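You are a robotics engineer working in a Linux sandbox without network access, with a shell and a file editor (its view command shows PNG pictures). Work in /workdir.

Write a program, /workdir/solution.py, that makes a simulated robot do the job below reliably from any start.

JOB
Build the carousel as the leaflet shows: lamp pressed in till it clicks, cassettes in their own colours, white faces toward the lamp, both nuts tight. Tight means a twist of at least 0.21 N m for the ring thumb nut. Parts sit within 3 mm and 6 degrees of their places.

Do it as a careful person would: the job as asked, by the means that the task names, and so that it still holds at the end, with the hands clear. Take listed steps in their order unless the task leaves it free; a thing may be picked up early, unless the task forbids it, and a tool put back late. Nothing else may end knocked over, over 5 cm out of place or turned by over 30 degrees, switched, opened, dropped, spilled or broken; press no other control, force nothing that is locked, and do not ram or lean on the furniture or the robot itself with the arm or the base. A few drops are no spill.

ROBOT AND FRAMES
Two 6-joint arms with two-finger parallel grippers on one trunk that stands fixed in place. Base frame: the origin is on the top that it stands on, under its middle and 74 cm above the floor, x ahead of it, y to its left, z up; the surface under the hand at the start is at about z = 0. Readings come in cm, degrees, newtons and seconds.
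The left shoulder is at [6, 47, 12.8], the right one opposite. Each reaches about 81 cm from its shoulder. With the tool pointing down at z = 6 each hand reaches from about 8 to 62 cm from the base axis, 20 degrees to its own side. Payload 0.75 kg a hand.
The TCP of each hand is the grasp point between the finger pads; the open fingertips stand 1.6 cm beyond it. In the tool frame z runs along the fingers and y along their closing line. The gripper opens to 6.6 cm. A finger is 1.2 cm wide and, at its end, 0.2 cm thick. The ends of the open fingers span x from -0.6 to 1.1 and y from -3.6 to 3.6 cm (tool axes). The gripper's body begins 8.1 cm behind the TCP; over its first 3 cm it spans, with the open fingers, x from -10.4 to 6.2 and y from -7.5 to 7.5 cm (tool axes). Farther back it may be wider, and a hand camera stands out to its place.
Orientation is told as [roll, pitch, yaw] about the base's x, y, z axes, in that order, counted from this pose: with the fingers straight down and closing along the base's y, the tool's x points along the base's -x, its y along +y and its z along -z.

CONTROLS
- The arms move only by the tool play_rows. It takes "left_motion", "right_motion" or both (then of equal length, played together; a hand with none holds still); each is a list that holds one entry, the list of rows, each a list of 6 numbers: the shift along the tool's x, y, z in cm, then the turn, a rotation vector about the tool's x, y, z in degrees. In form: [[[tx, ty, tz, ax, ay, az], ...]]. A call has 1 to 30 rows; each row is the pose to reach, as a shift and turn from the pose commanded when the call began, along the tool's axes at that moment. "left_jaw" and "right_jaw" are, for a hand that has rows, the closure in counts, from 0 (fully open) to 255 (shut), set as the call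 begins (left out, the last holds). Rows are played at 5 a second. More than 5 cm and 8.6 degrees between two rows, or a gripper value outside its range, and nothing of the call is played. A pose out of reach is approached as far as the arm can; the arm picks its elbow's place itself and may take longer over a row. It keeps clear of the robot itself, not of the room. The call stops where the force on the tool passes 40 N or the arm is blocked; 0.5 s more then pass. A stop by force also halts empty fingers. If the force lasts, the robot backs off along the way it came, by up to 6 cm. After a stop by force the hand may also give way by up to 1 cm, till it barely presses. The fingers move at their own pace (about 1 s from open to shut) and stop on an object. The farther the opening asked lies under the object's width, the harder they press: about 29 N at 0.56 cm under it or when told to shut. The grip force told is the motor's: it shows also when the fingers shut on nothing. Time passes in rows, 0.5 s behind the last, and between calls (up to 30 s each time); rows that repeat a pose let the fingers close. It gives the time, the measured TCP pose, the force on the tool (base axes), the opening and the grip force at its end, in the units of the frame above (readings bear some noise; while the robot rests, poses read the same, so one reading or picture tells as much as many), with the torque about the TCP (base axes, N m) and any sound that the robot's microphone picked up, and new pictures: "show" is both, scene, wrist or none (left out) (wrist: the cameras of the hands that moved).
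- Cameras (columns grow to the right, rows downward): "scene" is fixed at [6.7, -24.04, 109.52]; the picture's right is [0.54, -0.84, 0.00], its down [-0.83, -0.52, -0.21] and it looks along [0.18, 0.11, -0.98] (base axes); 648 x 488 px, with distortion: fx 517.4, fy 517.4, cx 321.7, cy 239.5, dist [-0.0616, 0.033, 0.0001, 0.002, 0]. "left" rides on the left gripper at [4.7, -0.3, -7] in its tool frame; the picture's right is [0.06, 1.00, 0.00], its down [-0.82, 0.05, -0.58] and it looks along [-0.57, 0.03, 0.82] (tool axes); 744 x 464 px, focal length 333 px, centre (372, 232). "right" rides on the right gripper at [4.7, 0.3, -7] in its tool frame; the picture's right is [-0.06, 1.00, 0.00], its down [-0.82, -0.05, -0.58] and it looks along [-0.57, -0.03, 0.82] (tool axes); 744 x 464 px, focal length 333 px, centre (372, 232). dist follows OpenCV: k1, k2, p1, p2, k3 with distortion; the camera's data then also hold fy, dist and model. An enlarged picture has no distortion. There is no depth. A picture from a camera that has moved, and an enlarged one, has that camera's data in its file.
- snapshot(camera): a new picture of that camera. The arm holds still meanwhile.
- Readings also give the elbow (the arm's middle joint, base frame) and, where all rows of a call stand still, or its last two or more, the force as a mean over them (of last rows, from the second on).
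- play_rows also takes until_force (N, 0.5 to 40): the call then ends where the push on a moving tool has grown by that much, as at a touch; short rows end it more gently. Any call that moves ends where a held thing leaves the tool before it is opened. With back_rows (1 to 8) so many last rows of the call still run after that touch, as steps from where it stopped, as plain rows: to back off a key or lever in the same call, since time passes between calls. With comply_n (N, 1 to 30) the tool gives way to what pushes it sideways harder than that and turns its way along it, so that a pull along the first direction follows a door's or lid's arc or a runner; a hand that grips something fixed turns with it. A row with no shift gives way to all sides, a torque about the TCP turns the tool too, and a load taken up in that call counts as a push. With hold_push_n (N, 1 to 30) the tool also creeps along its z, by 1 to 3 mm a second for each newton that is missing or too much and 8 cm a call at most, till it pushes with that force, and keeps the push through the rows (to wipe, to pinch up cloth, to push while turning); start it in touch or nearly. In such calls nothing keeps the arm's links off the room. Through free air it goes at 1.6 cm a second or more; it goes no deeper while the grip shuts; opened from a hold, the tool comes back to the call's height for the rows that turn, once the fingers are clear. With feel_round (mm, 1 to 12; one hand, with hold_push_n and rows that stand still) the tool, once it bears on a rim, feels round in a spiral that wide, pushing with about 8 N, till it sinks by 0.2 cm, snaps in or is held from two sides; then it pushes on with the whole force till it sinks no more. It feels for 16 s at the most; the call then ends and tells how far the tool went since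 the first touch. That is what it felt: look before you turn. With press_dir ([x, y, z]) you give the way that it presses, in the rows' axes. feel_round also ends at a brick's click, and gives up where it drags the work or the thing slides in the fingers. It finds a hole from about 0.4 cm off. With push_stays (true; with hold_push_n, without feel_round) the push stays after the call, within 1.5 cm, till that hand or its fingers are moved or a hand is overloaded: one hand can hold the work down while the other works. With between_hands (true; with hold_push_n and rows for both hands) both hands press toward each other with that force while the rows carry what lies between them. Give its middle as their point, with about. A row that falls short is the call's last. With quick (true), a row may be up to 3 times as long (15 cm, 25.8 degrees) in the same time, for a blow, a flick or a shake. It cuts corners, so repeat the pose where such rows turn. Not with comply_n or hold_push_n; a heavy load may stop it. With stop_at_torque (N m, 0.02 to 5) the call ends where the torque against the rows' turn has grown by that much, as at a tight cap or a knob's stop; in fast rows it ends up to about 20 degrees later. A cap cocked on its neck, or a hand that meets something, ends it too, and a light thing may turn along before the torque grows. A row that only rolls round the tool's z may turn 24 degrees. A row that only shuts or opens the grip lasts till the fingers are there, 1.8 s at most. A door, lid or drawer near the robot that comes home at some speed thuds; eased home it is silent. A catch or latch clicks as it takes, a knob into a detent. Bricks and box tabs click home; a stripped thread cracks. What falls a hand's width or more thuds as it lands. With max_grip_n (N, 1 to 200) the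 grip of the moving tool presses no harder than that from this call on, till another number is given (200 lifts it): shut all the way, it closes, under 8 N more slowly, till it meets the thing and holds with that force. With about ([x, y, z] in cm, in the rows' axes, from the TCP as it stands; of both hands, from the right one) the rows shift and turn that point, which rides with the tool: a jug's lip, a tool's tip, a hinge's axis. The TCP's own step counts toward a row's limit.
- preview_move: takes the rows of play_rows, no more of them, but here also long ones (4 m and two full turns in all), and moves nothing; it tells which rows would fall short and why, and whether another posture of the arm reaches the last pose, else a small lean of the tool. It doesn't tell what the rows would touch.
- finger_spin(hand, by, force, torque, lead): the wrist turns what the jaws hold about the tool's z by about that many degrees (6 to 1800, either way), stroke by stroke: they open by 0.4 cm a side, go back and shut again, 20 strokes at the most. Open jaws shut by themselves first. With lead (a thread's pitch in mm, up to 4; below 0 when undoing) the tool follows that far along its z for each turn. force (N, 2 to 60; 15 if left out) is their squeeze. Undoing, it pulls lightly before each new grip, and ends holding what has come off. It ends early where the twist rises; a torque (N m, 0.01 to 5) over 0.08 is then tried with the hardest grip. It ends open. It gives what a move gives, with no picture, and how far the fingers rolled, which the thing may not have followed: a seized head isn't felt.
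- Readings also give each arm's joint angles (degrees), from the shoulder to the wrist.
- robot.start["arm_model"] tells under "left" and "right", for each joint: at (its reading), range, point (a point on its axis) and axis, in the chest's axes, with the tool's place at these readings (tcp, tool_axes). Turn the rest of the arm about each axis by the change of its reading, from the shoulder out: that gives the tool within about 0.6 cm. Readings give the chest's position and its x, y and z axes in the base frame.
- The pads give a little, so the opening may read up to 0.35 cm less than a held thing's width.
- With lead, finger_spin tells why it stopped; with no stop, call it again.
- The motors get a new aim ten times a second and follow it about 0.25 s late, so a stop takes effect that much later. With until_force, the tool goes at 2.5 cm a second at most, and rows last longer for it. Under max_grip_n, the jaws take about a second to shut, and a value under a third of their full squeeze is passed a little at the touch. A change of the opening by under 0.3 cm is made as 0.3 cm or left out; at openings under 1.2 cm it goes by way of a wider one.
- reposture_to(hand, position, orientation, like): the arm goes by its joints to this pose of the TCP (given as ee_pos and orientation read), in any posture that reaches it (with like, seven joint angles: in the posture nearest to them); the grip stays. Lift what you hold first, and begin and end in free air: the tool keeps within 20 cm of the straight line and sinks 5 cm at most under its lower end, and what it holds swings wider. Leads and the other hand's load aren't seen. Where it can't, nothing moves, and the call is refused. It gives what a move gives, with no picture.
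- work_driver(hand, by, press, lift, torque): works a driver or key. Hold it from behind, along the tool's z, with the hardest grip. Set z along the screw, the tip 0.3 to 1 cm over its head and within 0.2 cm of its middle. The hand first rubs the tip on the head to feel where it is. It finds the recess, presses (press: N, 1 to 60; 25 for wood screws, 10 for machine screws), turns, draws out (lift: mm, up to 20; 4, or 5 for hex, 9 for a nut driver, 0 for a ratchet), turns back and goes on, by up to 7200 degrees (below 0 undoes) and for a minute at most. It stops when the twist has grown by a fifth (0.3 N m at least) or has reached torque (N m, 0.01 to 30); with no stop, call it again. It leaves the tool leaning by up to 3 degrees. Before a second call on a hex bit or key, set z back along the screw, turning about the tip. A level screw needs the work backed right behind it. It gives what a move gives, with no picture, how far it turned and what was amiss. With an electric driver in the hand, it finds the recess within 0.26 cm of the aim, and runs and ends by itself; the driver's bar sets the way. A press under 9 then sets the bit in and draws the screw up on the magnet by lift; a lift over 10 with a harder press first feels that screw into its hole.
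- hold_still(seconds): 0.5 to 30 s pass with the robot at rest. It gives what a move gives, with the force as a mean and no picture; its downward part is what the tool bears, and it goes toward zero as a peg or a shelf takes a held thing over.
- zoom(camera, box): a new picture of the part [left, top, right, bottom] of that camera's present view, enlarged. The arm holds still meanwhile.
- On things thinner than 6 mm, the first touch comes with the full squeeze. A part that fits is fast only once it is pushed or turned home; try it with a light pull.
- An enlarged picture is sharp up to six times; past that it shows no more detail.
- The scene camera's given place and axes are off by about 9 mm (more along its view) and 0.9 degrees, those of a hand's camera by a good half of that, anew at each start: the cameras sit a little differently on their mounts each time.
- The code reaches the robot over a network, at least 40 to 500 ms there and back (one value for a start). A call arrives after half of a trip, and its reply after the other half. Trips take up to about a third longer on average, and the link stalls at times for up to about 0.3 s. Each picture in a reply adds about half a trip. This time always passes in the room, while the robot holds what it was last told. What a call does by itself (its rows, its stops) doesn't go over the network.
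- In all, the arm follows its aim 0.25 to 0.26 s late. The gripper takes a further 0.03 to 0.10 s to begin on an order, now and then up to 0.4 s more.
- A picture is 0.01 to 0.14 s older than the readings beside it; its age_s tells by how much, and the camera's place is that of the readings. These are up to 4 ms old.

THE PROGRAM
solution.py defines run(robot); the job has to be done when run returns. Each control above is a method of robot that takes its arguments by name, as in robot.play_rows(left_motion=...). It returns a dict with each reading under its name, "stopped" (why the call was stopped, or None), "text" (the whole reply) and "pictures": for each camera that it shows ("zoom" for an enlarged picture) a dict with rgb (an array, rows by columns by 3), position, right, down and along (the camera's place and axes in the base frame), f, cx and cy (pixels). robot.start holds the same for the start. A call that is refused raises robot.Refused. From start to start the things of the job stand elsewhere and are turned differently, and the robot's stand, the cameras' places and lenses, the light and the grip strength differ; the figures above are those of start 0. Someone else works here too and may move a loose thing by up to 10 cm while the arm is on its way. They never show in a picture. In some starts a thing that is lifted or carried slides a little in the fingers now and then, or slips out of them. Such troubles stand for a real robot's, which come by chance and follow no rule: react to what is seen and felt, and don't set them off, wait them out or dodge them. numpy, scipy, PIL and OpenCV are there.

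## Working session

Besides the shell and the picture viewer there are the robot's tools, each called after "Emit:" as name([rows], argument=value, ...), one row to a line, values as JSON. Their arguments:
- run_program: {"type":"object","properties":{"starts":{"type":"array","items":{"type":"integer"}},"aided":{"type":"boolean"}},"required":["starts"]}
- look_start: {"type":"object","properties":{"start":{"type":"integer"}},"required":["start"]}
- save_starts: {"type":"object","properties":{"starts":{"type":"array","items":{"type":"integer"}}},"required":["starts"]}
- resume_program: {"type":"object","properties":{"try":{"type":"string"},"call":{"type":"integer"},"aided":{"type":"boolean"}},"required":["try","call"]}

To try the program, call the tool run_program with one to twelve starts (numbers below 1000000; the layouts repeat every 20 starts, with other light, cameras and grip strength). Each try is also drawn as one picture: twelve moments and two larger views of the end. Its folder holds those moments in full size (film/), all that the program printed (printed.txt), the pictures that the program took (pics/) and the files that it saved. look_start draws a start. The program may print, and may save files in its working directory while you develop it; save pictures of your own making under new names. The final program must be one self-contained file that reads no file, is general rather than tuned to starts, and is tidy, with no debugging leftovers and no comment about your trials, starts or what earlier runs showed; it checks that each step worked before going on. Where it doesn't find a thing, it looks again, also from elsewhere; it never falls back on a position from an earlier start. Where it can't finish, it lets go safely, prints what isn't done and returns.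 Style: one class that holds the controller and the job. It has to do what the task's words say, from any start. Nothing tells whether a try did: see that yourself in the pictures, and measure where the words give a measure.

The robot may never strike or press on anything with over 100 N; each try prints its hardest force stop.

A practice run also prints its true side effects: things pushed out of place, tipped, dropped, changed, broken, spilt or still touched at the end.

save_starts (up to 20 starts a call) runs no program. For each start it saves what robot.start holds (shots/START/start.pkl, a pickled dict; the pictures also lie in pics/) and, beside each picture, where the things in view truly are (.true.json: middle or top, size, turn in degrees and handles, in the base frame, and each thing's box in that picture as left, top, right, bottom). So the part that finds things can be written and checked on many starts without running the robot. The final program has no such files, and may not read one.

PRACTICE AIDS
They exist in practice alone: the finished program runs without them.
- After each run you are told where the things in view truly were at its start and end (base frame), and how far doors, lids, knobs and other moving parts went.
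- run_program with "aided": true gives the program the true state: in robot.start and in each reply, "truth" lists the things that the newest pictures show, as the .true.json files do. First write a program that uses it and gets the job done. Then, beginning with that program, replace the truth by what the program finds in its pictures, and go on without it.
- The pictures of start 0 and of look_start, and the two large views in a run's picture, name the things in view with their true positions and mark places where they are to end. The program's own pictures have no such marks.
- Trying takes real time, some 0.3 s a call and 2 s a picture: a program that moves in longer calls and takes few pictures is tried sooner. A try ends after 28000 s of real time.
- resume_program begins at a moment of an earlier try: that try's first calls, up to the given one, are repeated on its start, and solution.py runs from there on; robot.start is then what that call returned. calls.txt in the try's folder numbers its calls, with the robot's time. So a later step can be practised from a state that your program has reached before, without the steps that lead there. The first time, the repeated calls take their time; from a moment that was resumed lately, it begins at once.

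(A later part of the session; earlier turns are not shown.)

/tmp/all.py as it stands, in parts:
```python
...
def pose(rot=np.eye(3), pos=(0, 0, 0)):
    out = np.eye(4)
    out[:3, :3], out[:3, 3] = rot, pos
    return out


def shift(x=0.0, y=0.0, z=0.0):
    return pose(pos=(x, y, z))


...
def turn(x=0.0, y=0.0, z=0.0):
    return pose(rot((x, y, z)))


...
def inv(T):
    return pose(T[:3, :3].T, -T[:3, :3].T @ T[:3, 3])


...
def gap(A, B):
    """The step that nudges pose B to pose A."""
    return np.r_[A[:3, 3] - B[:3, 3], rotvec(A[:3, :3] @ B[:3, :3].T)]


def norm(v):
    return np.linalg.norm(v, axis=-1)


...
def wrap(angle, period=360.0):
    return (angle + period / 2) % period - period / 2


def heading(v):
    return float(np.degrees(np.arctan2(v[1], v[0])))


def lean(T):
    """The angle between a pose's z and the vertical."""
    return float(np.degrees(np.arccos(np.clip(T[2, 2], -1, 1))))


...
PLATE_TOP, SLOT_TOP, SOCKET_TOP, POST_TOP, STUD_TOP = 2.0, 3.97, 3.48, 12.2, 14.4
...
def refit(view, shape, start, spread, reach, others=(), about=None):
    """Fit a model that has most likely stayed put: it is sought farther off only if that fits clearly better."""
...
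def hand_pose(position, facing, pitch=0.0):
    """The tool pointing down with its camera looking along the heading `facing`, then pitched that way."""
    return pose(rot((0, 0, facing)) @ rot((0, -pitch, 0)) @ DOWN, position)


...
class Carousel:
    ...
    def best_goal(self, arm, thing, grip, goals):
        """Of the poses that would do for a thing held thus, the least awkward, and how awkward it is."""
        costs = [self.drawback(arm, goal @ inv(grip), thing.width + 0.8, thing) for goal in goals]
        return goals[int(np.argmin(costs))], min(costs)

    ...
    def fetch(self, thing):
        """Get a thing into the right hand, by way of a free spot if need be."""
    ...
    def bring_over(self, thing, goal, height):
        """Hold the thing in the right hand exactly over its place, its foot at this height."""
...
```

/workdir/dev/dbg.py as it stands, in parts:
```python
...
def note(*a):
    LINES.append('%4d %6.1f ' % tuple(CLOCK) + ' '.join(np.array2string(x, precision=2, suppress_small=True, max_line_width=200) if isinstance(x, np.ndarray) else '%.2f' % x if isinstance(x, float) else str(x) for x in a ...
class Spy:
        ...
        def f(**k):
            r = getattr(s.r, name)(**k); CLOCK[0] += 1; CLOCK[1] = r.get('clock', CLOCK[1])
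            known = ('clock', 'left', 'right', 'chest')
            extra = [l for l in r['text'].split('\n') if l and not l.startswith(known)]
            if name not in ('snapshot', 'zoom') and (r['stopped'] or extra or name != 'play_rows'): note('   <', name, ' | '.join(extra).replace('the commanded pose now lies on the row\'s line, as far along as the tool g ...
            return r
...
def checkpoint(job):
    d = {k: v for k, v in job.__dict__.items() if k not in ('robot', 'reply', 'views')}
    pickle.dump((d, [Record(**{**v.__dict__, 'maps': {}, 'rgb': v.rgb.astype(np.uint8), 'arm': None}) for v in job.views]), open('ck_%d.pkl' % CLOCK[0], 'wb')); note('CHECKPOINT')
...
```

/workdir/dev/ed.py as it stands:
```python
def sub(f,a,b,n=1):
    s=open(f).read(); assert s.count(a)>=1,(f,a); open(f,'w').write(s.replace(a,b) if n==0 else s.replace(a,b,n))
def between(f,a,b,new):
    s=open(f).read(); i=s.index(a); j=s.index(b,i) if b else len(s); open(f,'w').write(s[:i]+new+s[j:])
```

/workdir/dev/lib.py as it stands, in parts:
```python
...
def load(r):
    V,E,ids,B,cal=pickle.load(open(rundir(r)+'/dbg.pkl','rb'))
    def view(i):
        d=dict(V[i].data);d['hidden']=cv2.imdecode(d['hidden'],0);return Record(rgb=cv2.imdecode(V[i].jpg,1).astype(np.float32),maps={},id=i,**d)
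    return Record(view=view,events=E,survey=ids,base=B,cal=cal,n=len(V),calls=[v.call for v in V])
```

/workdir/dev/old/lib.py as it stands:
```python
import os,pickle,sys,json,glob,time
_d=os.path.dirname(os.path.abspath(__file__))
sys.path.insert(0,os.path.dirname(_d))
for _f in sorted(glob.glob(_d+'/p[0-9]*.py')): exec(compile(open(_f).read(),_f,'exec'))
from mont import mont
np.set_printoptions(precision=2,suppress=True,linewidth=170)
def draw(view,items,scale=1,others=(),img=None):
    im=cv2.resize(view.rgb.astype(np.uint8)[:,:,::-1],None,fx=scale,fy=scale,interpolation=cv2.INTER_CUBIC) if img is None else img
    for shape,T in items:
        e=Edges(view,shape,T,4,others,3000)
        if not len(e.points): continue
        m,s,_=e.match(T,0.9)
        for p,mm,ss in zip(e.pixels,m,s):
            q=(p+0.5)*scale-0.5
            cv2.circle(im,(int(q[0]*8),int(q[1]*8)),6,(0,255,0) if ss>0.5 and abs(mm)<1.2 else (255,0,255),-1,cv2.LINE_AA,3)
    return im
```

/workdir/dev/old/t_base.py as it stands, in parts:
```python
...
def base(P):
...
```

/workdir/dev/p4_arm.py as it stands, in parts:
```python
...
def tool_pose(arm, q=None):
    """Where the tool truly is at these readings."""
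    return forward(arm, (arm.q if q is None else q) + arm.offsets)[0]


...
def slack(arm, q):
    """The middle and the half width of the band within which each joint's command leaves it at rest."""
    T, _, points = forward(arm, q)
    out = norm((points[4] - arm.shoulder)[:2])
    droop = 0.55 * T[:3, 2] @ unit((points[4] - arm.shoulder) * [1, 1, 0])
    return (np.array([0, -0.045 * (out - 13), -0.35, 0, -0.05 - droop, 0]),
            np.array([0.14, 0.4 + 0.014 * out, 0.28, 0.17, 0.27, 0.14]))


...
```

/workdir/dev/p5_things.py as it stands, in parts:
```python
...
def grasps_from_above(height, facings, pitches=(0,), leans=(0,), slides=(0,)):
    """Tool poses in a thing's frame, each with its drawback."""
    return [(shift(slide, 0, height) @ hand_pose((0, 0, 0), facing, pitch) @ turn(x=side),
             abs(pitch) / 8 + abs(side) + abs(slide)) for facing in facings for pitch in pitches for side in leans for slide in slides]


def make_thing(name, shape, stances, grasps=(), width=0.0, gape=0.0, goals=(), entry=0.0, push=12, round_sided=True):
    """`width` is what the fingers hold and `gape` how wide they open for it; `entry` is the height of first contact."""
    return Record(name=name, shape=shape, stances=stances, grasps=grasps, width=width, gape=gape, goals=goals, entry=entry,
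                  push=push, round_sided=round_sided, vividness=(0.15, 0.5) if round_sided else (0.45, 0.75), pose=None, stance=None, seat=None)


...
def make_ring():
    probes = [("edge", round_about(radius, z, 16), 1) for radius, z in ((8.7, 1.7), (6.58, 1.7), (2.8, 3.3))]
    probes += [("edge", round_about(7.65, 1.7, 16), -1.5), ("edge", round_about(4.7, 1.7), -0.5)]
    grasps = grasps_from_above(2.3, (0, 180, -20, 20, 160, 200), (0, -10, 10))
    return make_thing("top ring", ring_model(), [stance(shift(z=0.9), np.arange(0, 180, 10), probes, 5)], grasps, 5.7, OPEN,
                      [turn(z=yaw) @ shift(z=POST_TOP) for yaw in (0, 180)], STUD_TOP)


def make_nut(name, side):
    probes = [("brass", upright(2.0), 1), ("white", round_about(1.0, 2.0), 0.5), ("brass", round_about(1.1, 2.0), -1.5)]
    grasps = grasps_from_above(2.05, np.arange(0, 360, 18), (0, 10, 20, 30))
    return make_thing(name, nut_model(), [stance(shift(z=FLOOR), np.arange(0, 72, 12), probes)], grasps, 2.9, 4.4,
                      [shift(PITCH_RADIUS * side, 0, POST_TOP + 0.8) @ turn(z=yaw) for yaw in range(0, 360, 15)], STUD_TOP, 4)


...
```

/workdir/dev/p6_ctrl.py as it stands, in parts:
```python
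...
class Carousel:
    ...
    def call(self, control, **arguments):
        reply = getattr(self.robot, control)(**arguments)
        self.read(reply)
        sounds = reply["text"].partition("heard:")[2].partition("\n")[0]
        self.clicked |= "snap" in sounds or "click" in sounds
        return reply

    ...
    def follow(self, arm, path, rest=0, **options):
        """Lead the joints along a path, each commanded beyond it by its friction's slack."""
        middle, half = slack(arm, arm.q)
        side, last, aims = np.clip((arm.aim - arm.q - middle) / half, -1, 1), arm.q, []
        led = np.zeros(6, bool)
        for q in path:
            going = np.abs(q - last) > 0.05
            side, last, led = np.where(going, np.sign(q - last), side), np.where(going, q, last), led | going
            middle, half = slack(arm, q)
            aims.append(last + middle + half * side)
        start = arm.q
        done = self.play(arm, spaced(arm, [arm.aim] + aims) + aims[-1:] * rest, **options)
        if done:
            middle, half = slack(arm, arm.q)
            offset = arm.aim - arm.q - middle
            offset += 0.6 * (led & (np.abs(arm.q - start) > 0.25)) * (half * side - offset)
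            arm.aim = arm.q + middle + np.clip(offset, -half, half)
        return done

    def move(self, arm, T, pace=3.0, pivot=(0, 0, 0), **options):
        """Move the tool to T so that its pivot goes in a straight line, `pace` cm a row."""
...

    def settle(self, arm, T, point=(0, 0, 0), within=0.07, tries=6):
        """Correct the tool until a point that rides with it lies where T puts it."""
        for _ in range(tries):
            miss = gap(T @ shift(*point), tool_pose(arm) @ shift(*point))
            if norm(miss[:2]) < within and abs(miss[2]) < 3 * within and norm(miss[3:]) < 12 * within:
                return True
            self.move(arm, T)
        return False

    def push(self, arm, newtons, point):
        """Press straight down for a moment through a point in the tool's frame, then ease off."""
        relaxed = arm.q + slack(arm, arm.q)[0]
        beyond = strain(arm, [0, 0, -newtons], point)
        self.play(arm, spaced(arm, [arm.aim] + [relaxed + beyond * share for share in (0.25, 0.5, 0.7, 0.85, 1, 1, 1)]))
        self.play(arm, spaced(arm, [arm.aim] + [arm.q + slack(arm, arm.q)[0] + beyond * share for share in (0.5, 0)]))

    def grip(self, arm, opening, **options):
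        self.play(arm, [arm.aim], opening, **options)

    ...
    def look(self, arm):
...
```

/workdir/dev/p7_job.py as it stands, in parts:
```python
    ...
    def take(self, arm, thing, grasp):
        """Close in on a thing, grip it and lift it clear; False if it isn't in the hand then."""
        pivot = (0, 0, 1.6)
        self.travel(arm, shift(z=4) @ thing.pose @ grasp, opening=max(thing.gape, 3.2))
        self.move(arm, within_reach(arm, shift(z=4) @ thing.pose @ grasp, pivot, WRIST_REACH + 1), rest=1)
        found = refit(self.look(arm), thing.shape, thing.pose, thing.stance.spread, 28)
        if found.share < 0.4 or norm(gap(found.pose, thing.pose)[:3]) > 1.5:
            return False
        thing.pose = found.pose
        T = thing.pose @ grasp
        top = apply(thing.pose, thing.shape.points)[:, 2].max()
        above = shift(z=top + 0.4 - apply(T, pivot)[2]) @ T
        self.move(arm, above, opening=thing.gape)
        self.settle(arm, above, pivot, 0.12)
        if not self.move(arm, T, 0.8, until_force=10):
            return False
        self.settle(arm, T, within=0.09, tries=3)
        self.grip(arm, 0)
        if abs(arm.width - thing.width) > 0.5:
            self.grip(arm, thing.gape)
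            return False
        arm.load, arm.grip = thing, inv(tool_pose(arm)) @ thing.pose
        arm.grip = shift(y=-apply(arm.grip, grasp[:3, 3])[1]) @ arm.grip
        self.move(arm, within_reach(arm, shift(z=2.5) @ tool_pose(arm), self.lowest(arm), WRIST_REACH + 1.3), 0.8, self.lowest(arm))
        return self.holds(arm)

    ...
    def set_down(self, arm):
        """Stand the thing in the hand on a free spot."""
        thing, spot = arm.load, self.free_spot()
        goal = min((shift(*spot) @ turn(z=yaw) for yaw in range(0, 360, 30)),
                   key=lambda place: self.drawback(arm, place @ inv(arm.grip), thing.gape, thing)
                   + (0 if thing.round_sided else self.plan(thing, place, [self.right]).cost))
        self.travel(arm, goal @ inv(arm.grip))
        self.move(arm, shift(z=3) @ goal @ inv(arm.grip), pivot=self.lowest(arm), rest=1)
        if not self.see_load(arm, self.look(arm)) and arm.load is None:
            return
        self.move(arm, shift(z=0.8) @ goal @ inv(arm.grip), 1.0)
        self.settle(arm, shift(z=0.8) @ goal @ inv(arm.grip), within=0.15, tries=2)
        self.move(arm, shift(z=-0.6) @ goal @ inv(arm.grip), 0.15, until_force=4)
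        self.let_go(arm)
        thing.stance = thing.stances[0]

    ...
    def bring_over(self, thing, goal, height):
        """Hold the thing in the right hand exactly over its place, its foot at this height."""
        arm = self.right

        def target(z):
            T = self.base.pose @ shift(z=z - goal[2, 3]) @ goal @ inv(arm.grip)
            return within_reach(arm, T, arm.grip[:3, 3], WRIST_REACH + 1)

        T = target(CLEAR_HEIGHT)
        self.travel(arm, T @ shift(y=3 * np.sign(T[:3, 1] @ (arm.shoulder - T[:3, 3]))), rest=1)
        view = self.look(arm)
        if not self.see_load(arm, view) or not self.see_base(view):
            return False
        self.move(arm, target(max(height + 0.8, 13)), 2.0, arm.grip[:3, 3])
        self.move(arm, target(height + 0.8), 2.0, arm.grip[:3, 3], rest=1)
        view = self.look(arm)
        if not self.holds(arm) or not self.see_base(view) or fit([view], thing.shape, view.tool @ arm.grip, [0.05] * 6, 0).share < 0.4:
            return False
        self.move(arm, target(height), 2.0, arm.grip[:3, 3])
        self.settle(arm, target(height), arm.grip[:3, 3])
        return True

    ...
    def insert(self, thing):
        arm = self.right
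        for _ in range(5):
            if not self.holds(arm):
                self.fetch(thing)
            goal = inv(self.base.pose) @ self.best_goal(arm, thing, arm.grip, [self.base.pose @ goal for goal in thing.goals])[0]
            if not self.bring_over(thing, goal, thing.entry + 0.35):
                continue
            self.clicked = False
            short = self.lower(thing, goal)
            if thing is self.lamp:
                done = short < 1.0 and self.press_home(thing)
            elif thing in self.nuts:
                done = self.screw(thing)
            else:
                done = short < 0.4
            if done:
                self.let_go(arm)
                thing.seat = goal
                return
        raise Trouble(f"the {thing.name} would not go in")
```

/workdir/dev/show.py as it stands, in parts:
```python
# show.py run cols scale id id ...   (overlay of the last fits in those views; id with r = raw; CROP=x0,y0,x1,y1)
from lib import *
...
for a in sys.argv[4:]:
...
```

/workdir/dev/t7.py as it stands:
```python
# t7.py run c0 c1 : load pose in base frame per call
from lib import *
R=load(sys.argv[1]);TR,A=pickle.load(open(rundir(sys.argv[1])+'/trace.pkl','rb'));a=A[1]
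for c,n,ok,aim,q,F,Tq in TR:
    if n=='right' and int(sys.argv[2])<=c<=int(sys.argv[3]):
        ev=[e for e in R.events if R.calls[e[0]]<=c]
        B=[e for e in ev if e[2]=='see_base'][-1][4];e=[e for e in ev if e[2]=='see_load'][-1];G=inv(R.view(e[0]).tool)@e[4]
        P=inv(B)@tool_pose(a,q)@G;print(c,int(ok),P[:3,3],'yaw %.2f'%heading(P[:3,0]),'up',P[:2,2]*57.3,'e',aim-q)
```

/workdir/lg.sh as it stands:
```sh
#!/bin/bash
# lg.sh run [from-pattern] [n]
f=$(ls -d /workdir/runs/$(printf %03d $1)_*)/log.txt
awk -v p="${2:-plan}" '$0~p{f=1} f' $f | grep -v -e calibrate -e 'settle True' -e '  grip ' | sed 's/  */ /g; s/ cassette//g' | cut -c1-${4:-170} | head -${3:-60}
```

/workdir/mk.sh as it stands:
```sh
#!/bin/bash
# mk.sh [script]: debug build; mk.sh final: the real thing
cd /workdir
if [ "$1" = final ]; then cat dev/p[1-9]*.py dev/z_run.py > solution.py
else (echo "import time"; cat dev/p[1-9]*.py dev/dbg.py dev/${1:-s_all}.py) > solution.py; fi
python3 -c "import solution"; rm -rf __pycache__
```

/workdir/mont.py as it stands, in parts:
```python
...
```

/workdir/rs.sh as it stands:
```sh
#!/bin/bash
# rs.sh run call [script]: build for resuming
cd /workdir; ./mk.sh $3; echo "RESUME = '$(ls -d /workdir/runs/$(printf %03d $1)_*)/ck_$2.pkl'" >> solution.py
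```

```bash
cd /workdir/dev && python3 - <<'E'
from ed import *
sub('p4_arm.py','-0.35, 0, -0.05 - droop','-0.4, 0, -0.05 - droop')
sub('p4_arm.py','[0.14, 0.4 + 0.014 * out, 0.28, 0.17, 0.27, 0.14]','[0.14, 0.38 + 0.014 * out, 0.45, 0.16, 0.27, 0.15]')
sub('p6_ctrl.py','''        side, last, aims = np.clip((arm.aim - arm.q - middle) / half, -1, 1), arm.q, []
        led = np.zeros(6, bool)
''','''        side, last, aims = np.zeros(6), arm.q, []
''')
sub('p6_ctrl.py','''side, last, led = np.where(going, np.sign(q - last), side), np.where(going, q, last), led | going''','''side, last = np.where(going, np.sign(q - last), side), np.where(going, q, last)''')
sub('p6_ctrl.py','0.6 * (led & (np.abs(arm.q - start) > 0.25))','0.6 * (side * (arm.q - start) > 0.25)')
between('p6_ctrl.py','    def settle','    def push','''    def settle(self, arm, T, point=(0, 0, 0), within=0.07, tries=4):
        """Step down to T, correcting on the way, until a point that rides with the tool lies where T puts it.

        Coming from above leaves the joints' friction set for going on straight down.
        """
        for attempt in range(tries):
            for height in (0.5, 0.25, 0):
                self.move(arm, shift(z=height) @ T, pivot=point)
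            miss = gap(T @ shift(*point), tool_pose(arm) @ shift(*point))
            if norm(miss[:2]) < within and norm(miss[3:]) < 8 * within:
                return True
        return False

''')
sub('p7_job.py','''        self.move(arm, target(height), 2.0, arm.grip[:3, 3])
        self.settle(arm, target(height), arm.grip[:3, 3])
''','''        self.settle(arm, target(height), arm.grip[:3, 3], thing.leeway)
''')
sub('p7_job.py','''        self.move(arm, above, opening=thing.gape)
        self.settle(arm, above, pivot, 0.12)
''','''        self.grip(arm, thing.gape)
        self.settle(arm, above, pivot, 0.15)
''')
sub('p7_job.py','''        self.settle(arm, T, within=0.09, tries=3)
''','''        self.move(arm, T)
''')
sub('p7_job.py','''        self.move(arm, shift(z=0.8) @ goal @ inv(arm.grip), 1.0)
        self.settle(arm, shift(z=0.8) @ goal @ inv(arm.grip), within=0.15, tries=2)
''','''        self.settle(arm, shift(z=0.6) @ goal @ inv(arm.grip), tries=1)
''')
sub('p7_job.py','thing.entry + 0.35','thing.entry + 0.25')
sub('p5_things.py','push=12, round_sided=True):','push=12, leeway=0.12, round_sided=True):')
sub('p5_things.py','push=push,','push=push, leeway=leeway,')
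sub('p5_things.py','grasps_from_above(2.3, (0, 180, -20, 20, 160, 200), (0, -10, 10))','grasps_from_above(2.65, (90, 270), (0, -10, 10))')
sub('p5_things.py','for yaw in (0, 180)], STUD_TOP)','for yaw in (0, 180)], STUD_TOP, leeway=0.06)')
sub('p5_things.py','STUD_TOP, 4)','STUD_TOP, 4, 0.06)')
E
cd ..; ./rs.sh 18 435
```

```text
(no output)
```

Emit:
resume_program(try="runs/018_start0", call=435)

```text
start 0: the program ran to its end; ended at 1075 s after 86 calls; force stops 0; side effects: none; picture: runs/019_start0/film.png
truly, at the start (base frame, cm): carousel base middle [28.3, -21.0, 7.2], turned 76.0 degrees; red strip cassette middle [30.0, 11.0, 5.5], turned 65.0 degrees; orange strip cassette middle [44.8, -51.0, 5.5], turned -90.0 degrees; yellow strip cassette middle [37.0, 10.0, 5.5], turned -54.0 degrees; green strip cassette middle [44.8, -39.0, 5.5], turned -90.0 degrees; teal strip cassette middle [48.3, -42.0, 5.5], turned 88.0 degrees; blue strip cassette middle [24.8, 16.3, 5.5], turned 7.0 degrees; purple strip cassette middle [44.8, -45.0, 5.5], turned -90.0 degrees; brown strip cassette middle [30.3, 15.8, 5.5], turned 98.0 degrees; filter sleeve middle [37.6, 0.5, 6.1], turned 157.0 degrees; carousel top ring middle [30.5, -54.4, 2.4], turned 143.0 degrees; arc lamp middle [43.5, 0.0, 5.7], turned -90.0 degrees; ring thumb nut middle [45.3, 13.8, 1.4], turned 65.0 degrees; ring thumb nut middle [22.2, 9.2, 1.4], turned 16.0 degrees; lamp tray middle [35.0, 6.0, 1.1], turned -90.0 degrees; teal test t-shirt middle [50.0, 35.6, 2.8], its own corners (two of the hem, then the upper outer ends) [[56.3, 33.8, 0.2], [53.4, 42.5, 0.2], [50.4, 45.2, 0.1], [54.4, 27.4, 0.1]], the middle of its top edge [40.0, 37.7, 0.2], 20% lying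 open
truly, at the end (base frame, cm): carousel base middle [28.3, -21.0, 7.2], turned 76.0 degrees; yellow strip cassette middle [35.8, -20.5, 7.0], turned -86.0 degrees; green strip cassette middle [34.1, -16.1, 7.0], turned -50.0 degrees; teal strip cassette middle [25.5, -14.0, 7.0], turned 22.0 degrees; blue strip cassette middle [21.9, -17.0, 7.0], turned 58.0 degrees; purple strip cassette middle [20.7, -21.5, 7.0], turned 94.0 degrees; brown strip cassette middle [22.5, -25.9, 7.0], turned 130.0 degrees; filter sleeve middle [28.3, -21.0, 7.6], turned 127.0 degrees; carousel top ring middle [28.4, -21.0, 13.4], turned 76.0 degrees; arc lamp middle [28.3, -21.0, 7.2], turned -59.0 degrees; ring thumb nut middle [45.3, 13.8, 1.4], turned 65.0 degrees; ring thumb nut middle [30.1, -13.6, 14.4], turned -159.0 degrees; lamp tray middle [35.0, 6.0, 1.1], turned -90.0 degrees; light carousel leaflet middle [62.0, -21.0, 13.3], turned -90.0 degrees; ring tray middle [35.0, -48.0, 1.1], turned -90.0 degrees; teal test t-shirt middle [50.0, 35.6, 2.8], its own corners (two of the hem, then the upper outer ends) [[56.3, 33.8, 0.2], [53.4, 42.5, 0.2], [50.4, 45.2, 0.1], [54.4, 27.4, 0.1]], the middle of its top edge [40.0, 37.7, 0.2], 20% lying open
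RuntimeError: the right arm can't reach [ 30. -14.  20.]
```

```bash
cd /workdir && ./lg.sh 19 'plan' 70 420 | grep -v -e 'fit bring' -e 'plan ' -e ' inspect [lr]' -e ' load '
```

```text
 438 631.2 fit inspect v0 top ring 0.82 [ 0.02 0.07 0.02 -0.11 0.24 0.34]
 441 634.2 fit take v1 top ring 0.79 [-0.01 -0.01 -0.04 0. -0.16 -0.1 ]
 449 644.0 take right top ring True F [ -0.7 0.4 -10.5]
 452 649.8 fit see_load v2 top ring 0.74 [-0.01 0.02 0. -0.16 0.19 0.06]
 452 649.8 fit see_base v2 base 0.73 [ 0.01 -0.07 0.01 0.13 -0.1 0.19]
 455 652.9 fit see_base v3 base 0.72 [ 0. 0.01 -0.01 0.06 0.06 -0.02]
 458 656.5 bring_over top ring True F [0.2 1.4 2. ]
 459 659.3 < play_rows stopped in row 9 (right hand): FORCE; 
 459 659.3 lower top ring -0.07 F [0.6 3. 1.5]
 461 661.5 insert top ring None F [-0.5 -0.6 -6.7]
 461 661.5 CHECKPOINT
 464 666.5 fit inspect v4 first nut 0.58 [-0.08 -0.08 0.49 -0.12 0.04 1.46]
 467 669.5 fit take v5 first nut 0.69 [-0.05 -0.13 -0.25 -0.3 0.33 0.36]
 475 678.5 take left first nut True F [2.6 1.3 2.6]
 475 678.5 free_spot [12.2 -0.2 0. ] F [2.6 1.3 2.6]
 479 683.9 fit see_load v6 first nut 0.61 [-0.03 0.04 -0.18 0.49 1.23 -0.13]
 483 688.5 < play_rows stopped in row 3 (left hand): FORCE; 
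 485 690.8 set_down left None F [-0.7 1.3 0. ]
 489 700.2 fit inspect v7 first nut 0.69 [ 0.13 -0.02 0.39 0.11 -0.19 71.19]
 492 703.2 fit take v8 first nut 0.66 [-0.04 0.01 -0.19 0.14 -0.06 1.07]
 500 713.2 take right first nut True F [-0.2 -1.5 -5.8]
 503 716.8 fit see_load v9 first nut 0.62 [-0.04 0.04 -0.18 0.37 0.32 0.27]
 503 716.8 fit see_base v9 base 0.60 [-0.01 0.07 -0.01 0.15 0.03 -0.07]
 506 719.6 fit see_base v10 base 0.62 [ 0.01 -0. 0.12 -0.29 0.1 -0.07]
 509 723.1 bring_over first nut True F [2.1 1.2 4.5]
 510 724.4 < play_rows stopped in row 3 (right hand): FORCE; 
 510 724.4 lower first nut 1.46 F [-5.2 -8.2 -3.2]
 511 789.2 < finger_spin fingers rolled: 232.0 | strokes: 5
 513 869.1 < finger_spin fingers rolled: 109.0 | strokes: 4
 515 936.2 < finger_spin fingers rolled: 19.0 | strokes: 3
 517 1006.0 < finger_spin fingers rolled: 82.0 | strokes: 3
 519 1073.6 < finger_spin fingers rolled: 47.0 | strokes: 3
 520 1073.6 screw first nut True F [-0.6 -1.8 0.3]
 521 1075.1 Traceback (most recent call last):
 File "solution.py", line 1421, in run
 try: script(job)
 ~~~~~~^^^^^
 File "solution.py", line 1432, in script
 if part.seat is None: checkpoint(job); job.insert(part)
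 ~~~~~~~~~~^^^^^^
 File "solution.py", line 1379, in g
 r = f(s, *a, **k)
 File "solution.py", line 1334, in insert
 self.let_go(arm)
 ~~~~~~~~~~~^^^^^
 File "solution.py", line 1207, in let_go
 self.move(arm, within_reach(arm, shift(z=3.5) @ tool_pose(arm), (0, 0, 1.6), WRIST_REACH + 1.3), 1.2, (0, 0, 1.6))
 ~~~~~~~~~^^^^^^^^^^^^^^^^^^^^^^^^^^^^^^^^^^^^^^^^^^^^^^^^^^^^^^^^^^^^^^^^^^^^^^^^^^^^^^^^^^^^^^^^^^^^^^^^^^^^^^^^^
 File "solution.py", line 890, in move
 raise Trouble(f"the {arm.name} arm can't reach {T[:3, 3].round()}")
RuntimeError: the right arm can't reach [ 30. -14. 20.]

 521 1075.1 real 230.07
```

```bash
cd /workdir; rm -f v/a.jpg && CROP=220,60,520,330 python3 dev/show.py 19 3 1.6 9 10 11r 12r 13r 15r; cd dev; python3 t7.py 19 507 521; python3 -c "
from lib import *
R=load(19)
for i in range(10,16):
  v=R.view(i);print(i,v.q,v.tool[:3,3],'%.1f'%(180-lean(v.tool)))"
```

```text
507 1 [ 7.5  -0.03 15.09] yaw -89.98 up [ 0.16 -0.17] e [ 0.29 -0.33 -0.94 -0.26  0.1   0.34]
508 1 [ 7.63 -0.05 15.06] yaw -89.99 up [-0.2  -0.04] e [ 0.25 -1.24  0.26 -0.27 -0.45  0.29]
509 1 [ 7.64 -0.03 14.59] yaw -90.03 up [-0.15  0.17] e [ 0.1  -0.27 -0.13 -0.06  0.    0.07]
510 0 [ 7.4   0.04 14.46] yaw -90.02 up [ 0.35 -0.  ] e [ 0.   -1.26 -0.4   0.   -0.06  0.  ]
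521 1 [ 7.59 -0.08 13.84] yaw 89.45 up [ 0.22 -4.88] e [ 0.01 -1.3  -0.43  0.1  -0.01 -0.2 ]
10 [55.22 10.21 86.81 -1.85 81.58 -2.9 ] [ 30.07 -13.76  17.64] 0.2
11 [ 54.81  11.43  86.72  -1.2   81.97 145.87] [ 30.11 -13.8   16.82] 1.6
12 [ 54.47  11.49  86.64  -0.24  81.49 150.43] [ 30.17 -13.58  16.82] 1.9
13 [ 53.89  11.72  86.98   0.99  81.03 150.92] [ 30.19 -13.55  16.5 ] 3.0
14 [ 53.17  12.14  86.95   2.01  81.3  150.03] [ 30.3  -13.67  16.23] 4.2
15 [ 52.81  12.57  86.51   3.09  82.06 174.36] [ 30.18 -13.63  16.19] 5.5
```

View /workdir/v/a.jpg

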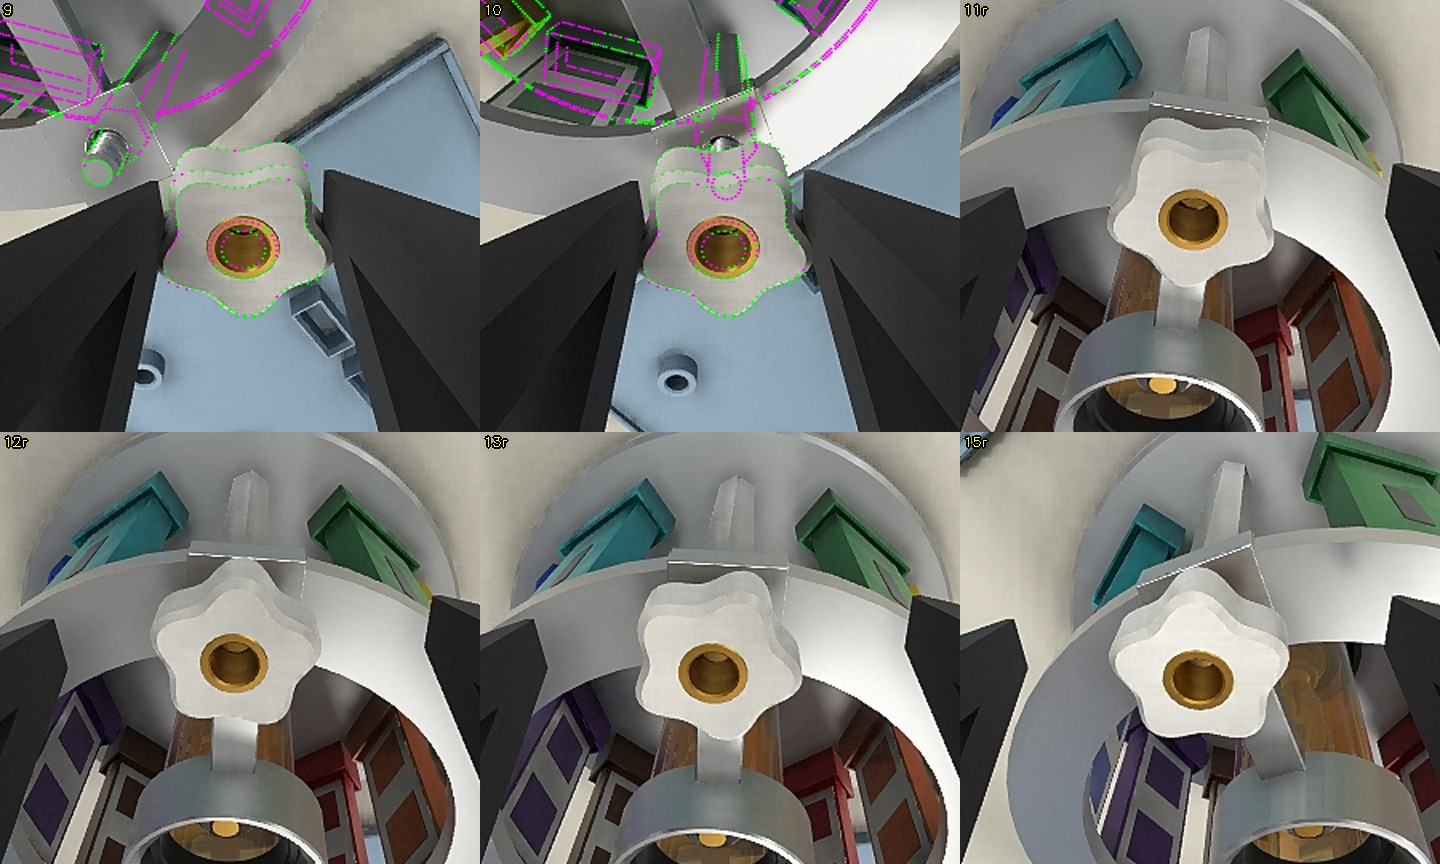

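```bash
cd /workdir/dev && python3 - <<'E'
from ed import *
sub('p6_ctrl.py','''    def grip(self''','''    def roll(self, arm, angle, step=24.0, rest=0, **options):
        """Turn the tool about its own axis alone, `step` degrees a row; False if the call was stopped."""
        count = int(np.ceil(abs(angle) / step))
        rows = [[0, 0, 0, 0, 0, float(wrap(angle * min(k + 1, count) / count))] for k in range(count + rest)]
        self.reply = self.call("play_rows", **{arm.name + "_motion": [rows]}, **options)
        arm.aim = np.r_[arm.aim[:5], arm.q[5] if self.reply["stopped"] else arm.aim[5] + angle]
        return not self.reply["stopped"]

    def grip(self''')
E
cat > s_nut.py <<'E'
def script(job):
    arm = job.right; nut = job.nuts[0]
    job.fetch(nut)
    goal = inv(job.base.pose) @ job.best_goal(arm, nut, arm.grip, [job.base.pose @ g for g in nut.goals])[0]
    checkpoint(job)
    job.bring_over(nut, goal, nut.entry + 0.25)
    def where(tag):
        P = inv(job.base.pose) @ tool_pose(arm) @ arm.grip
        note(tag, P[:3, 3], 'lean %.1f q6 %.1f w %.2f' % (lean(P), arm.q[5], arm.width), 'F', arm.force, 'Tz', job.reply['right_torque'][2])
    for z in (14.4, 14.15, 13.9):
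        job.move(arm, job.base.pose @ shift(z=z - goal[2, 3]) @ goal @ inv(arm.grip)); where('down')
    job.grip(arm, 0, max_grip_n=6); where('light')
    for k in range(20):
        ok = job.roll(arm, 144 - arm.q[5], stop_at_torque=0.1); where('fwd')
        nut.pose = tool_pose(arm) @ arm.grip
        job.grip(arm, 4.0)
        if not ok: break
        job.roll(arm, -288)
        v = job.look(arm); f = refit(v, nut.shape, nut.pose, [.2, .2, .3, 1, 1, 8], 28)
        P = inv(job.base.pose) @ f.pose; note('nut', P[:3, 3], lean(P), heading(P[:3, 0]))
        G = shift(0, 0, 2.05) @ turn(z=heading(-tool_pose(arm)[:3, 0]) - heading(job.base.pose[:3, 0])) @ hand_pose((0, 0, 0), 0)
        job.move(arm, job.base.pose @ shift(goal[0, 3], 0, P[2, 3]) @ G)
        job.grip(arm, 0); arm.grip = inv(tool_pose(arm)) @ f.pose
    checkpoint(job)
    job.roll(arm, -144); job.look(arm)
    job.grip(arm, 0, max_grip_n=200); where('firm')
    for k in range(25):
        job.roll(arm, 1.0, 1.0, rest=2); where('tight')
        if abs(job.reply['right_torque'][2]) > 0.33: break
    job.roll(arm, -0.5, 1.0, rest=2); where('back')
    job.grip(arm, 4.0); job.look(arm)
    r = job.call('finger_spin', hand='right', by=30, force=12, torque=0.3, lead=1.25); note(r['text'][:100], r['text'][-400:], r.keys()); job.look(arm)
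E
cd ..; ./rs.sh 19 461 s_nut
```

```text
(no output)
```

Emit:
resume_program(try="runs/019_start0", call=461)

```text
start 0: the program ran to its end; ended at 860 s after 135 calls; force stops 0; side effects: none; picture: runs/020_start0/film.png
truly, at the start (base frame, cm): carousel base middle [28.3, -21.0, 7.2], turned 76.0 degrees; red strip cassette middle [30.0, 11.0, 5.5], turned 65.0 degrees; orange strip cassette middle [44.8, -51.0, 5.5], turned -90.0 degrees; yellow strip cassette middle [37.0, 10.0, 5.5], turned -54.0 degrees; green strip cassette middle [44.8, -39.0, 5.5], turned -90.0 degrees; teal strip cassette middle [48.3, -42.0, 5.5], turned 88.0 degrees; blue strip cassette middle [24.8, 16.3, 5.5], turned 7.0 degrees; purple strip cassette middle [44.8, -45.0, 5.5], turned -90.0 degrees; brown strip cassette middle [30.3, 15.8, 5.5], turned 98.0 degrees; filter sleeve middle [37.6, 0.5, 6.1], turned 157.0 degrees; carousel top ring middle [30.5, -54.4, 2.4], turned 143.0 degrees; arc lamp middle [43.5, 0.0, 5.7], turned -90.0 degrees; ring thumb nut middle [45.3, 13.8, 1.4], turned 65.0 degrees; ring thumb nut middle [22.2, 9.2, 1.4], turned 16.0 degrees; lamp tray middle [35.0, 6.0, 1.1], turned -90.0 degrees; teal test t-shirt middle [50.0, 35.6, 2.8], its own corners (two of the hem, then the upper outer ends) [[56.3, 33.8, 0.2], [53.4, 42.5, 0.2], [50.4, 45.2, 0.1], [54.4, 27.4, 0.1]], the middle of its top edge [40.0, 37.7, 0.2], 20% lying open
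truly, at the end (base frame, cm): carousel base middle [28.3, -21.0, 7.2], turned 76.0 degrees; red strip cassette middle [31.2, -28.1, 7.0], turned -158.0 degrees; orange strip cassette middle [34.7, -25.0, 7.0], turned -122.0 degrees; yellow strip cassette middle [35.8, -20.5, 7.0], turned -86.0 degrees; green strip cassette middle [34.1, -16.1, 7.0], turned -50.0 degrees; teal strip cassette middle [25.5, -14.0, 7.0], turned 22.0 degrees; blue strip cassette middle [21.9, -17.0, 7.0], turned 58.0 degrees; purple strip cassette middle [20.7, -21.5, 7.0], turned 94.0 degrees; brown strip cassette middle [22.5, -25.9, 7.0], turned 130.0 degrees; filter sleeve middle [28.3, -21.0, 7.6], turned 127.0 degrees; carousel top ring middle [28.4, -21.0, 13.4], turned 76.0 degrees; arc lamp middle [28.3, -21.0, 7.2], turned -59.0 degrees; ring thumb nut middle [45.3, 13.8, 1.4], turned 65.0 degrees; ring thumb nut middle [30.1, -13.6, 13.8], turned -74.0 degrees; lamp tray middle [35.0, 6.0, 1.1], turned -90.0 degrees; light carousel leaflet middle [62.0, -21.0, 13.3], turned -90.0 degrees
```

```bash
cd /workdir && ./lg.sh 20 'bring_over first' 110 600 | grep -v -e ' fit '
```

```text
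 509 723.2 bring_over first nut True F [0.7 1.5 3.3]
 510 724.2 down [ 7.56 0. 14.46] lean 0.0 q6 -2.3 w 2.88 F [0.9 1.4 5.5] Tz -0.03
 511 725.2 down [ 7.56 0.02 14.37] lean 0.0 q6 -2.3 w 2.88 F [ 1. 2.1 13.4] Tz -0.01
 512 726.3 down [ 7.67 -0.02 14.17] lean 0.4 q6 -2.3 w 2.91 F [ 1.2 1.8 16.6] Tz -0.01
 513 727.6 light [ 7.67 -0. 13.99] lean 0.2 q6 -2.3 w 2.94 F [ 0.1 -2. 8.4] Tz 0.00
 514 729.6 fwd [ 7.21 -0.04 13.59] lean 2.2 q6 143.2 w 2.97 F [-1.7 -3.1 5.1] Tz 0.01
 517 733.7 nut [ 7.41 0.06 13.8 ] 0.43 123.43
 520 742.0 fwd [ 7.23 0.09 13.76] lean 0.4 q6 143.3 w 2.97 F [ 1.5 0.9 -0.2] Tz 0.10
 523 746.0 nut [ 7.42 0.04 13.71] 0.44 -163.07
 526 753.4 fwd [ 7.26 0.04 13.72] lean 0.8 q6 143.4 w 2.97 F [-2.3 -2. 0. ] Tz 0.00
 529 757.6 nut [ 7.44 0.05 13.65] 0.42 -92.10
 532 765.6 fwd [ 7.18 0.03 13.59] lean 0.5 q6 143.3 w 2.97 F [-1.5 -0.6 1.1] Tz 0.01
 535 769.6 nut [ 7.42 0.07 13.53] 0.36 -19.65
 538 775.5 fwd [ 7.19 0.05 13.46] lean 1.1 q6 143.5 w 2.97 F [-3.3 -5.6 1.9] Tz 0.01
 541 779.6 nut [ 7.41 0.06 13.41] 0.27 51.37
 544 787.2 fwd [ 7.31 0.06 13.38] lean 0.3 q6 143.2 w 2.97 F [ 2.9 3.7 -0.4] Tz 0.00
 547 791.2 nut [ 7.45 0.04 13.33] 0.47 124.00
 550 798.2 fwd [ 7.19 0.03 13.28] lean 1.3 q6 143.2 w 2.97 F [-4.3 -3.5 3.9] Tz 0.02
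 553 802.5 nut [ 7.43 0.04 13.21] 0.55 -165.20
 556 808.3 fwd [ 7.19 0.04 13.22] lean 1.0 q6 143.6 w 2.97 F [ 4.9 5.9 -0.5] Tz 0.05
 559 812.4 nut [ 7.4 0.05 13.13] 0.26 -91.67
 562 816.9 < play_rows stopped in row 5 (right hand): the torque grew by the amount asked; the commanded pose is now the measured one
 562 816.9 fwd [ 6.96 -0.43 13.04] lean 1.2 q6 -73.0 w 2.80 F [ 0.5 -2.8 1.8] Tz -0.09
 563 817.9 CHECKPOINT
 566 820.8 firm [ 7.18 0.11 13.04] lean 0.7 q6 -174.9 w 3.02 F [-1.8 1.7 -0.1] Tz -0.05
 567 822.0 tight [ 7.18 0.11 13.04] lean 0.8 q6 -174.6 w 3.02 F [-3. 1.2 -0.3] Tz 0.09
 568 823.2 tight [ 7.18 0.11 13.04] lean 0.8 q6 -173.7 w 3.02 F [-2.5 1.7 0. ] Tz 0.10
 569 824.5 tight [ 7.18 0.11 13.04] lean 0.7 q6 -172.5 w 3.02 F [-1.9 0.7 -0.1] Tz 0.11
 570 825.7 tight [ 7.18 0.12 13.04] lean 0.8 q6 -171.6 w 3.02 F [-1.9 1.1 0.3] Tz 0.06
 571 826.9 tight [ 7.18 0.12 13.03] lean 0.8 q6 -170.8 w 3.02 F [-0.9 2.8 0.6] Tz 0.10
 572 828.1 tight [ 7.18 0.13 13.03] lean 0.8 q6 -169.7 w 3.02 F [-2.4 0.9 0.1] Tz 0.11
 573 829.4 tight [ 7.19 0.13 13.03] lean 0.8 q6 -168.7 w 3.02 F [-1.7 2.1 -0.3] Tz 0.06
 574 830.6 tight [ 7.19 0.14 13.03] lean 0.8 q6 -167.9 w 3.02 F [-2.2 1.2 0.1] Tz 0.09
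 575 831.8 tight [ 7.19 0.14 13.03] lean 0.8 q6 -166.6 w 3.02 F [-2.3 0.6 -0.3] Tz 0.13
 576 833.0 tight [ 7.19 0.14 13.03] lean 0.8 q6 -165.8 w 3.02 F [-2.1 0.5 0.2] Tz 0.07
 577 834.3 tight [ 7.2 0.15 13.03] lean 0.8 q6 -164.8 w 3.02 F [-2.6 0.5 -0.7] Tz 0.06
 578 835.5 tight [ 7.2 0.14 13.03] lean 0.8 q6 -163.7 w 3.02 F [-1.9 0.3 -0.9] Tz 0.12
 579 836.7 tight [ 7.2 0.15 13.03] lean 0.8 q6 -162.9 w 3.02 F [-3.6 -0.7 0.5] Tz 0.06
 580 838.0 tight [ 7.2 0.15 13.03] lean 0.8 q6 -161.7 w 3.02 F [-3. 0.1 -0.2] Tz 0.08
 581 839.2 tight [ 7.2 0.15 13.03] lean 0.9 q6 -160.8 w 3.02 F [-3.4 -0.2 -0.2] Tz 0.08
 582 840.4 tight [ 7.2 0.15 13.03] lean 0.8 q6 -159.7 w 3.02 F [-2.9 0.2 -0.4] Tz 0.07
 583 841.6 tight [ 7.2 0.16 13.03] lean 0.8 q6 -158.9 w 3.02 F [-0.9 0.3 -0.1] Tz 0.08
 584 842.9 tight [ 7.2 0.16 13.03] lean 0.9 q6 -157.7 w 3.02 F [-2.2 0.8 -0.2] Tz 0.08
 585 844.1 tight [ 7.21 0.16 13.03] lean 0.8 q6 -156.8 w 3.02 F [2. 6.8 4.9] Tz 0.04
 586 845.3 tight [ 7.21 0.17 13.03] lean 0.8 q6 -156.0 w 3.02 F [-3.5 0.3 0. ] Tz 0.10
 587 846.5 tight [ 7.21 0.18 13.03] lean 0.8 q6 -154.5 w 3.02 F [2. 5.1 5. ] Tz 0.03
 588 847.8 tight [ 7.22 0.17 13.03] lean 0.8 q6 -153.7 w 3.02 F [-1.6 0.2 0.6] Tz 0.11
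 589 849.0 tight [ 7.22 0.18 13.03] lean 0.8 q6 -153.0 w 3.02 F [-2.7 0.7 -0.4] Tz 0.11
 590 850.2 tight [ 7.22 0.18 13.03] lean 0.8 q6 -151.6 w 3.02 F [0. 5.6 4.8] Tz 0.07
 591 851.4 tight [ 7.23 0.18 13.03] lean 0.8 q6 -150.9 w 3.02 F [-3.7 0.6 0.3] Tz 0.08
 592 852.7 back [ 7.22 0.19 13.03] lean 0.9 q6 -150.9 w 3.02 F [-1.3 1.1 0.3] Tz 0.03
 595 860.2 < finger_spin fingers rolled: 30.0 | strokes: 1
 595 860.2 clock: 860.2
left_ee_pos: [22.16, 41.98, 29.87]
left_orientation: [-4.6, 0.6, 1.2]
left_ft_force: [0 tion: [1.3, 2.2, 176.6]
right_ft_force: [-0.3, 0.3, -0.9]
right_mean force: [-0.54, 0.59, -1.01]
right_torque: [0.23, -0.08, 0.02]
right_width: 4.73
right_gripper_force: 0.0
right_joint angles: [55.4, 12.0, 0.0, 89.1, -2.7, 78.8, -120.7]
right_elbow: [12.9, -37.1, 40.9]
chest position: [0.0, 0.01, 12.8]
chest axes: [[1.0, 0.0, 0.0], [0.0, 1.0, 0.0], [0.0, 0.0, 1.0]]
fingers rolled: 30.0
strokes: 1 dict_keys(['stopped', 'text', 'clock', 'left_ee_pos', 'left_orientation', 'left_ft_force', 'left_mean force', 'left_torque', 'left_width', 'left_gripper_force', 'left_joint angles', 'left_elbow', 'right_ee_pos', 'right_orientation', 'right_ft_force', 'right_mean force', 'right_torque', 'right_width', 'right_gripper_force', 'right_joint angles', 'right_elbow', 'chest position', 'chest axes', 'fingers rolled', 'strokes', 'pictures'])
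 596 860.2 real 135.86
```

```bash
cd /workdir/dev && cat > s_nut2.py <<'E'
def script(job):
    arm = job.right; nut = job.nuts[0]
    def centre():
        v = job.look(arm); f = refit(v, nut.shape, nut.pose, [.2, .2, .3, 1, 1, 8], 28); nut.pose = f.pose
        P = inv(job.base.pose) @ f.pose; note('nut', P[:3, 3], lean(P), heading(P[:3, 0]))
        return hand_pose(f.pose[:3, 3] + [0, 0, 2.05], heading(-tool_pose(arm)[:3, 0]))
    job.roll(arm, -72); job.move(arm, centre())
    job.grip(arm, 0, max_grip_n=200); G = inv(tool_pose(arm)) @ nut.pose
    out = []; step = 6
    for k in range(70):
        job.roll(arm, step, 3.0, rest=1); t = job.reply['right_torque'][2]
        out.append('%.1f:%.2f' % (arm.q[5], t))
        if t > 0.17: step = 1.5
        if t > 0.55 or arm.q[5] > 160: break
    note(' '.join(out), arm.width, job.reply['right_gripper_force'])
    job.roll(arm, -1.5, 1.0, rest=2); nut.pose = tool_pose(arm) @ G
    job.grip(arm, 4.0); centre()
    r = job.call('finger_spin', hand='right', by=30, force=12, torque=0.25, lead=1.25); centre()
E
cd ..; ./rs.sh 20 563 s_nut2
```

```text
(no output)
```

Emit:
resume_program(try="runs/020_start0", call=563)

```text
start 0: the program ran to its end; ended at 850 s after 26 calls; force stops 0; side effects: none; picture: runs/021_start0/film.png
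truly, at the start (base frame, cm): carousel base middle [28.3, -21.0, 7.2], turned 76.0 degrees; red strip cassette middle [30.0, 11.0, 5.5], turned 65.0 degrees; orange strip cassette middle [44.8, -51.0, 5.5], turned -90.0 degrees; yellow strip cassette middle [37.0, 10.0, 5.5], turned -54.0 degrees; green strip cassette middle [44.8, -39.0, 5.5], turned -90.0 degrees; teal strip cassette middle [48.3, -42.0, 5.5], turned 88.0 degrees; blue strip cassette middle [24.8, 16.3, 5.5], turned 7.0 degrees; purple strip cassette middle [44.8, -45.0, 5.5], turned -90.0 degrees; brown strip cassette middle [30.3, 15.8, 5.5], turned 98.0 degrees; filter sleeve middle [37.6, 0.5, 6.1], turned 157.0 degrees; carousel top ring middle [30.5, -54.4, 2.4], turned 143.0 degrees; arc lamp middle [43.5, 0.0, 5.7], turned -90.0 degrees; ring thumb nut middle [45.3, 13.8, 1.4], turned 65.0 degrees; ring thumb nut middle [22.2, 9.2, 1.4], turned 16.0 degrees; lamp tray middle [35.0, 6.0, 1.1], turned -90.0 degrees; teal test t-shirt middle [50.0, 35.6, 2.8], its own corners (two of the hem, then the upper outer ends) [[56.3, 33.8, 0.2], [53.4, 42.5, 0.2], [50.4, 45.2, 0.1], [54.4, 27.4, 0.1]], the middle of its top edge [40.0, 37.7, 0.2], 20% lying open
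truly, at the end (base frame, cm): carousel base middle [28.3, -21.0, 7.2], turned 76.0 degrees; orange strip cassette middle [34.7, -25.1, 7.0], turned -122.0 degrees; yellow strip cassette middle [35.8, -20.5, 7.0], turned -86.0 degrees; green strip cassette middle [34.1, -16.1, 7.0], turned -50.0 degrees; teal strip cassette middle [25.5, -14.0, 7.0], turned 22.0 degrees; blue strip cassette middle [21.8, -17.0, 7.0], turned 58.0 degrees; purple strip cassette middle [20.7, -21.5, 7.0], turned 94.0 degrees; brown strip cassette middle [22.5, -25.9, 7.0], turned 130.0 degrees; filter sleeve middle [28.3, -21.0, 7.6], turned 127.0 degrees; carousel top ring middle [28.4, -21.0, 13.4], turned 76.0 degrees; arc lamp middle [28.3, -21.0, 7.2], turned -59.0 degrees; ring thumb nut middle [45.3, 13.8, 1.4], turned 65.0 degrees; ring thumb nut middle [30.1, -13.6, 13.8], turned -88.0 degrees; lamp tray middle [35.0, 6.0, 1.1], turned -90.0 degrees; light carousel leaflet middle [62.0, -21.0, 13.3], turned -90.0 degrees; ring tray middle [35.0, -48.0, 1.1], turned -90.0 degrees
```

```bash
cd /workdir && ./lg.sh 21 'nut' 30 1200
```

```text
 565 819.3 fit centre v0 first nut 0.65 [-0.36 0.56 0.06 1.35 0.15 15.19]
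 565 819.3 nut [ 7.42 0.06 13.11] 0.16 -146.85
 584 839.7 -139.1:0.01 -133.2:0.14 -127.4:0.19 -126.2:0.21 -124.5:0.23 -123.4:0.23 -122.0:0.31 -120.5:0.25 -119.2:0.33 -117.9:0.33 -116.4:0.41 -114.8:0.36 -113.4:0.47 -112.1:0.49 -110.9:0.50 -109.1:0.53 -108.3:0.58 2.91 28.80
 587 842.2 fit centre v1 first nut 0.65 [ 0.28 -0.02 -0.07 0.43 -0.26 18.86]
 587 842.2 nut [ 7.42 0.03 13.11] 0.89 -163.95
 588 849.5 < finger_spin fingers rolled: 30.0 | strokes: 1
 589 849.5 fit centre v2 first nut 0.66 [-0.01 -0.03 0.03 0.11 -0.33 -0.11]
 589 849.5 nut [ 7.39 0.03 13.14] 0.93 -164.06
 589 849.5 real 31.83
```

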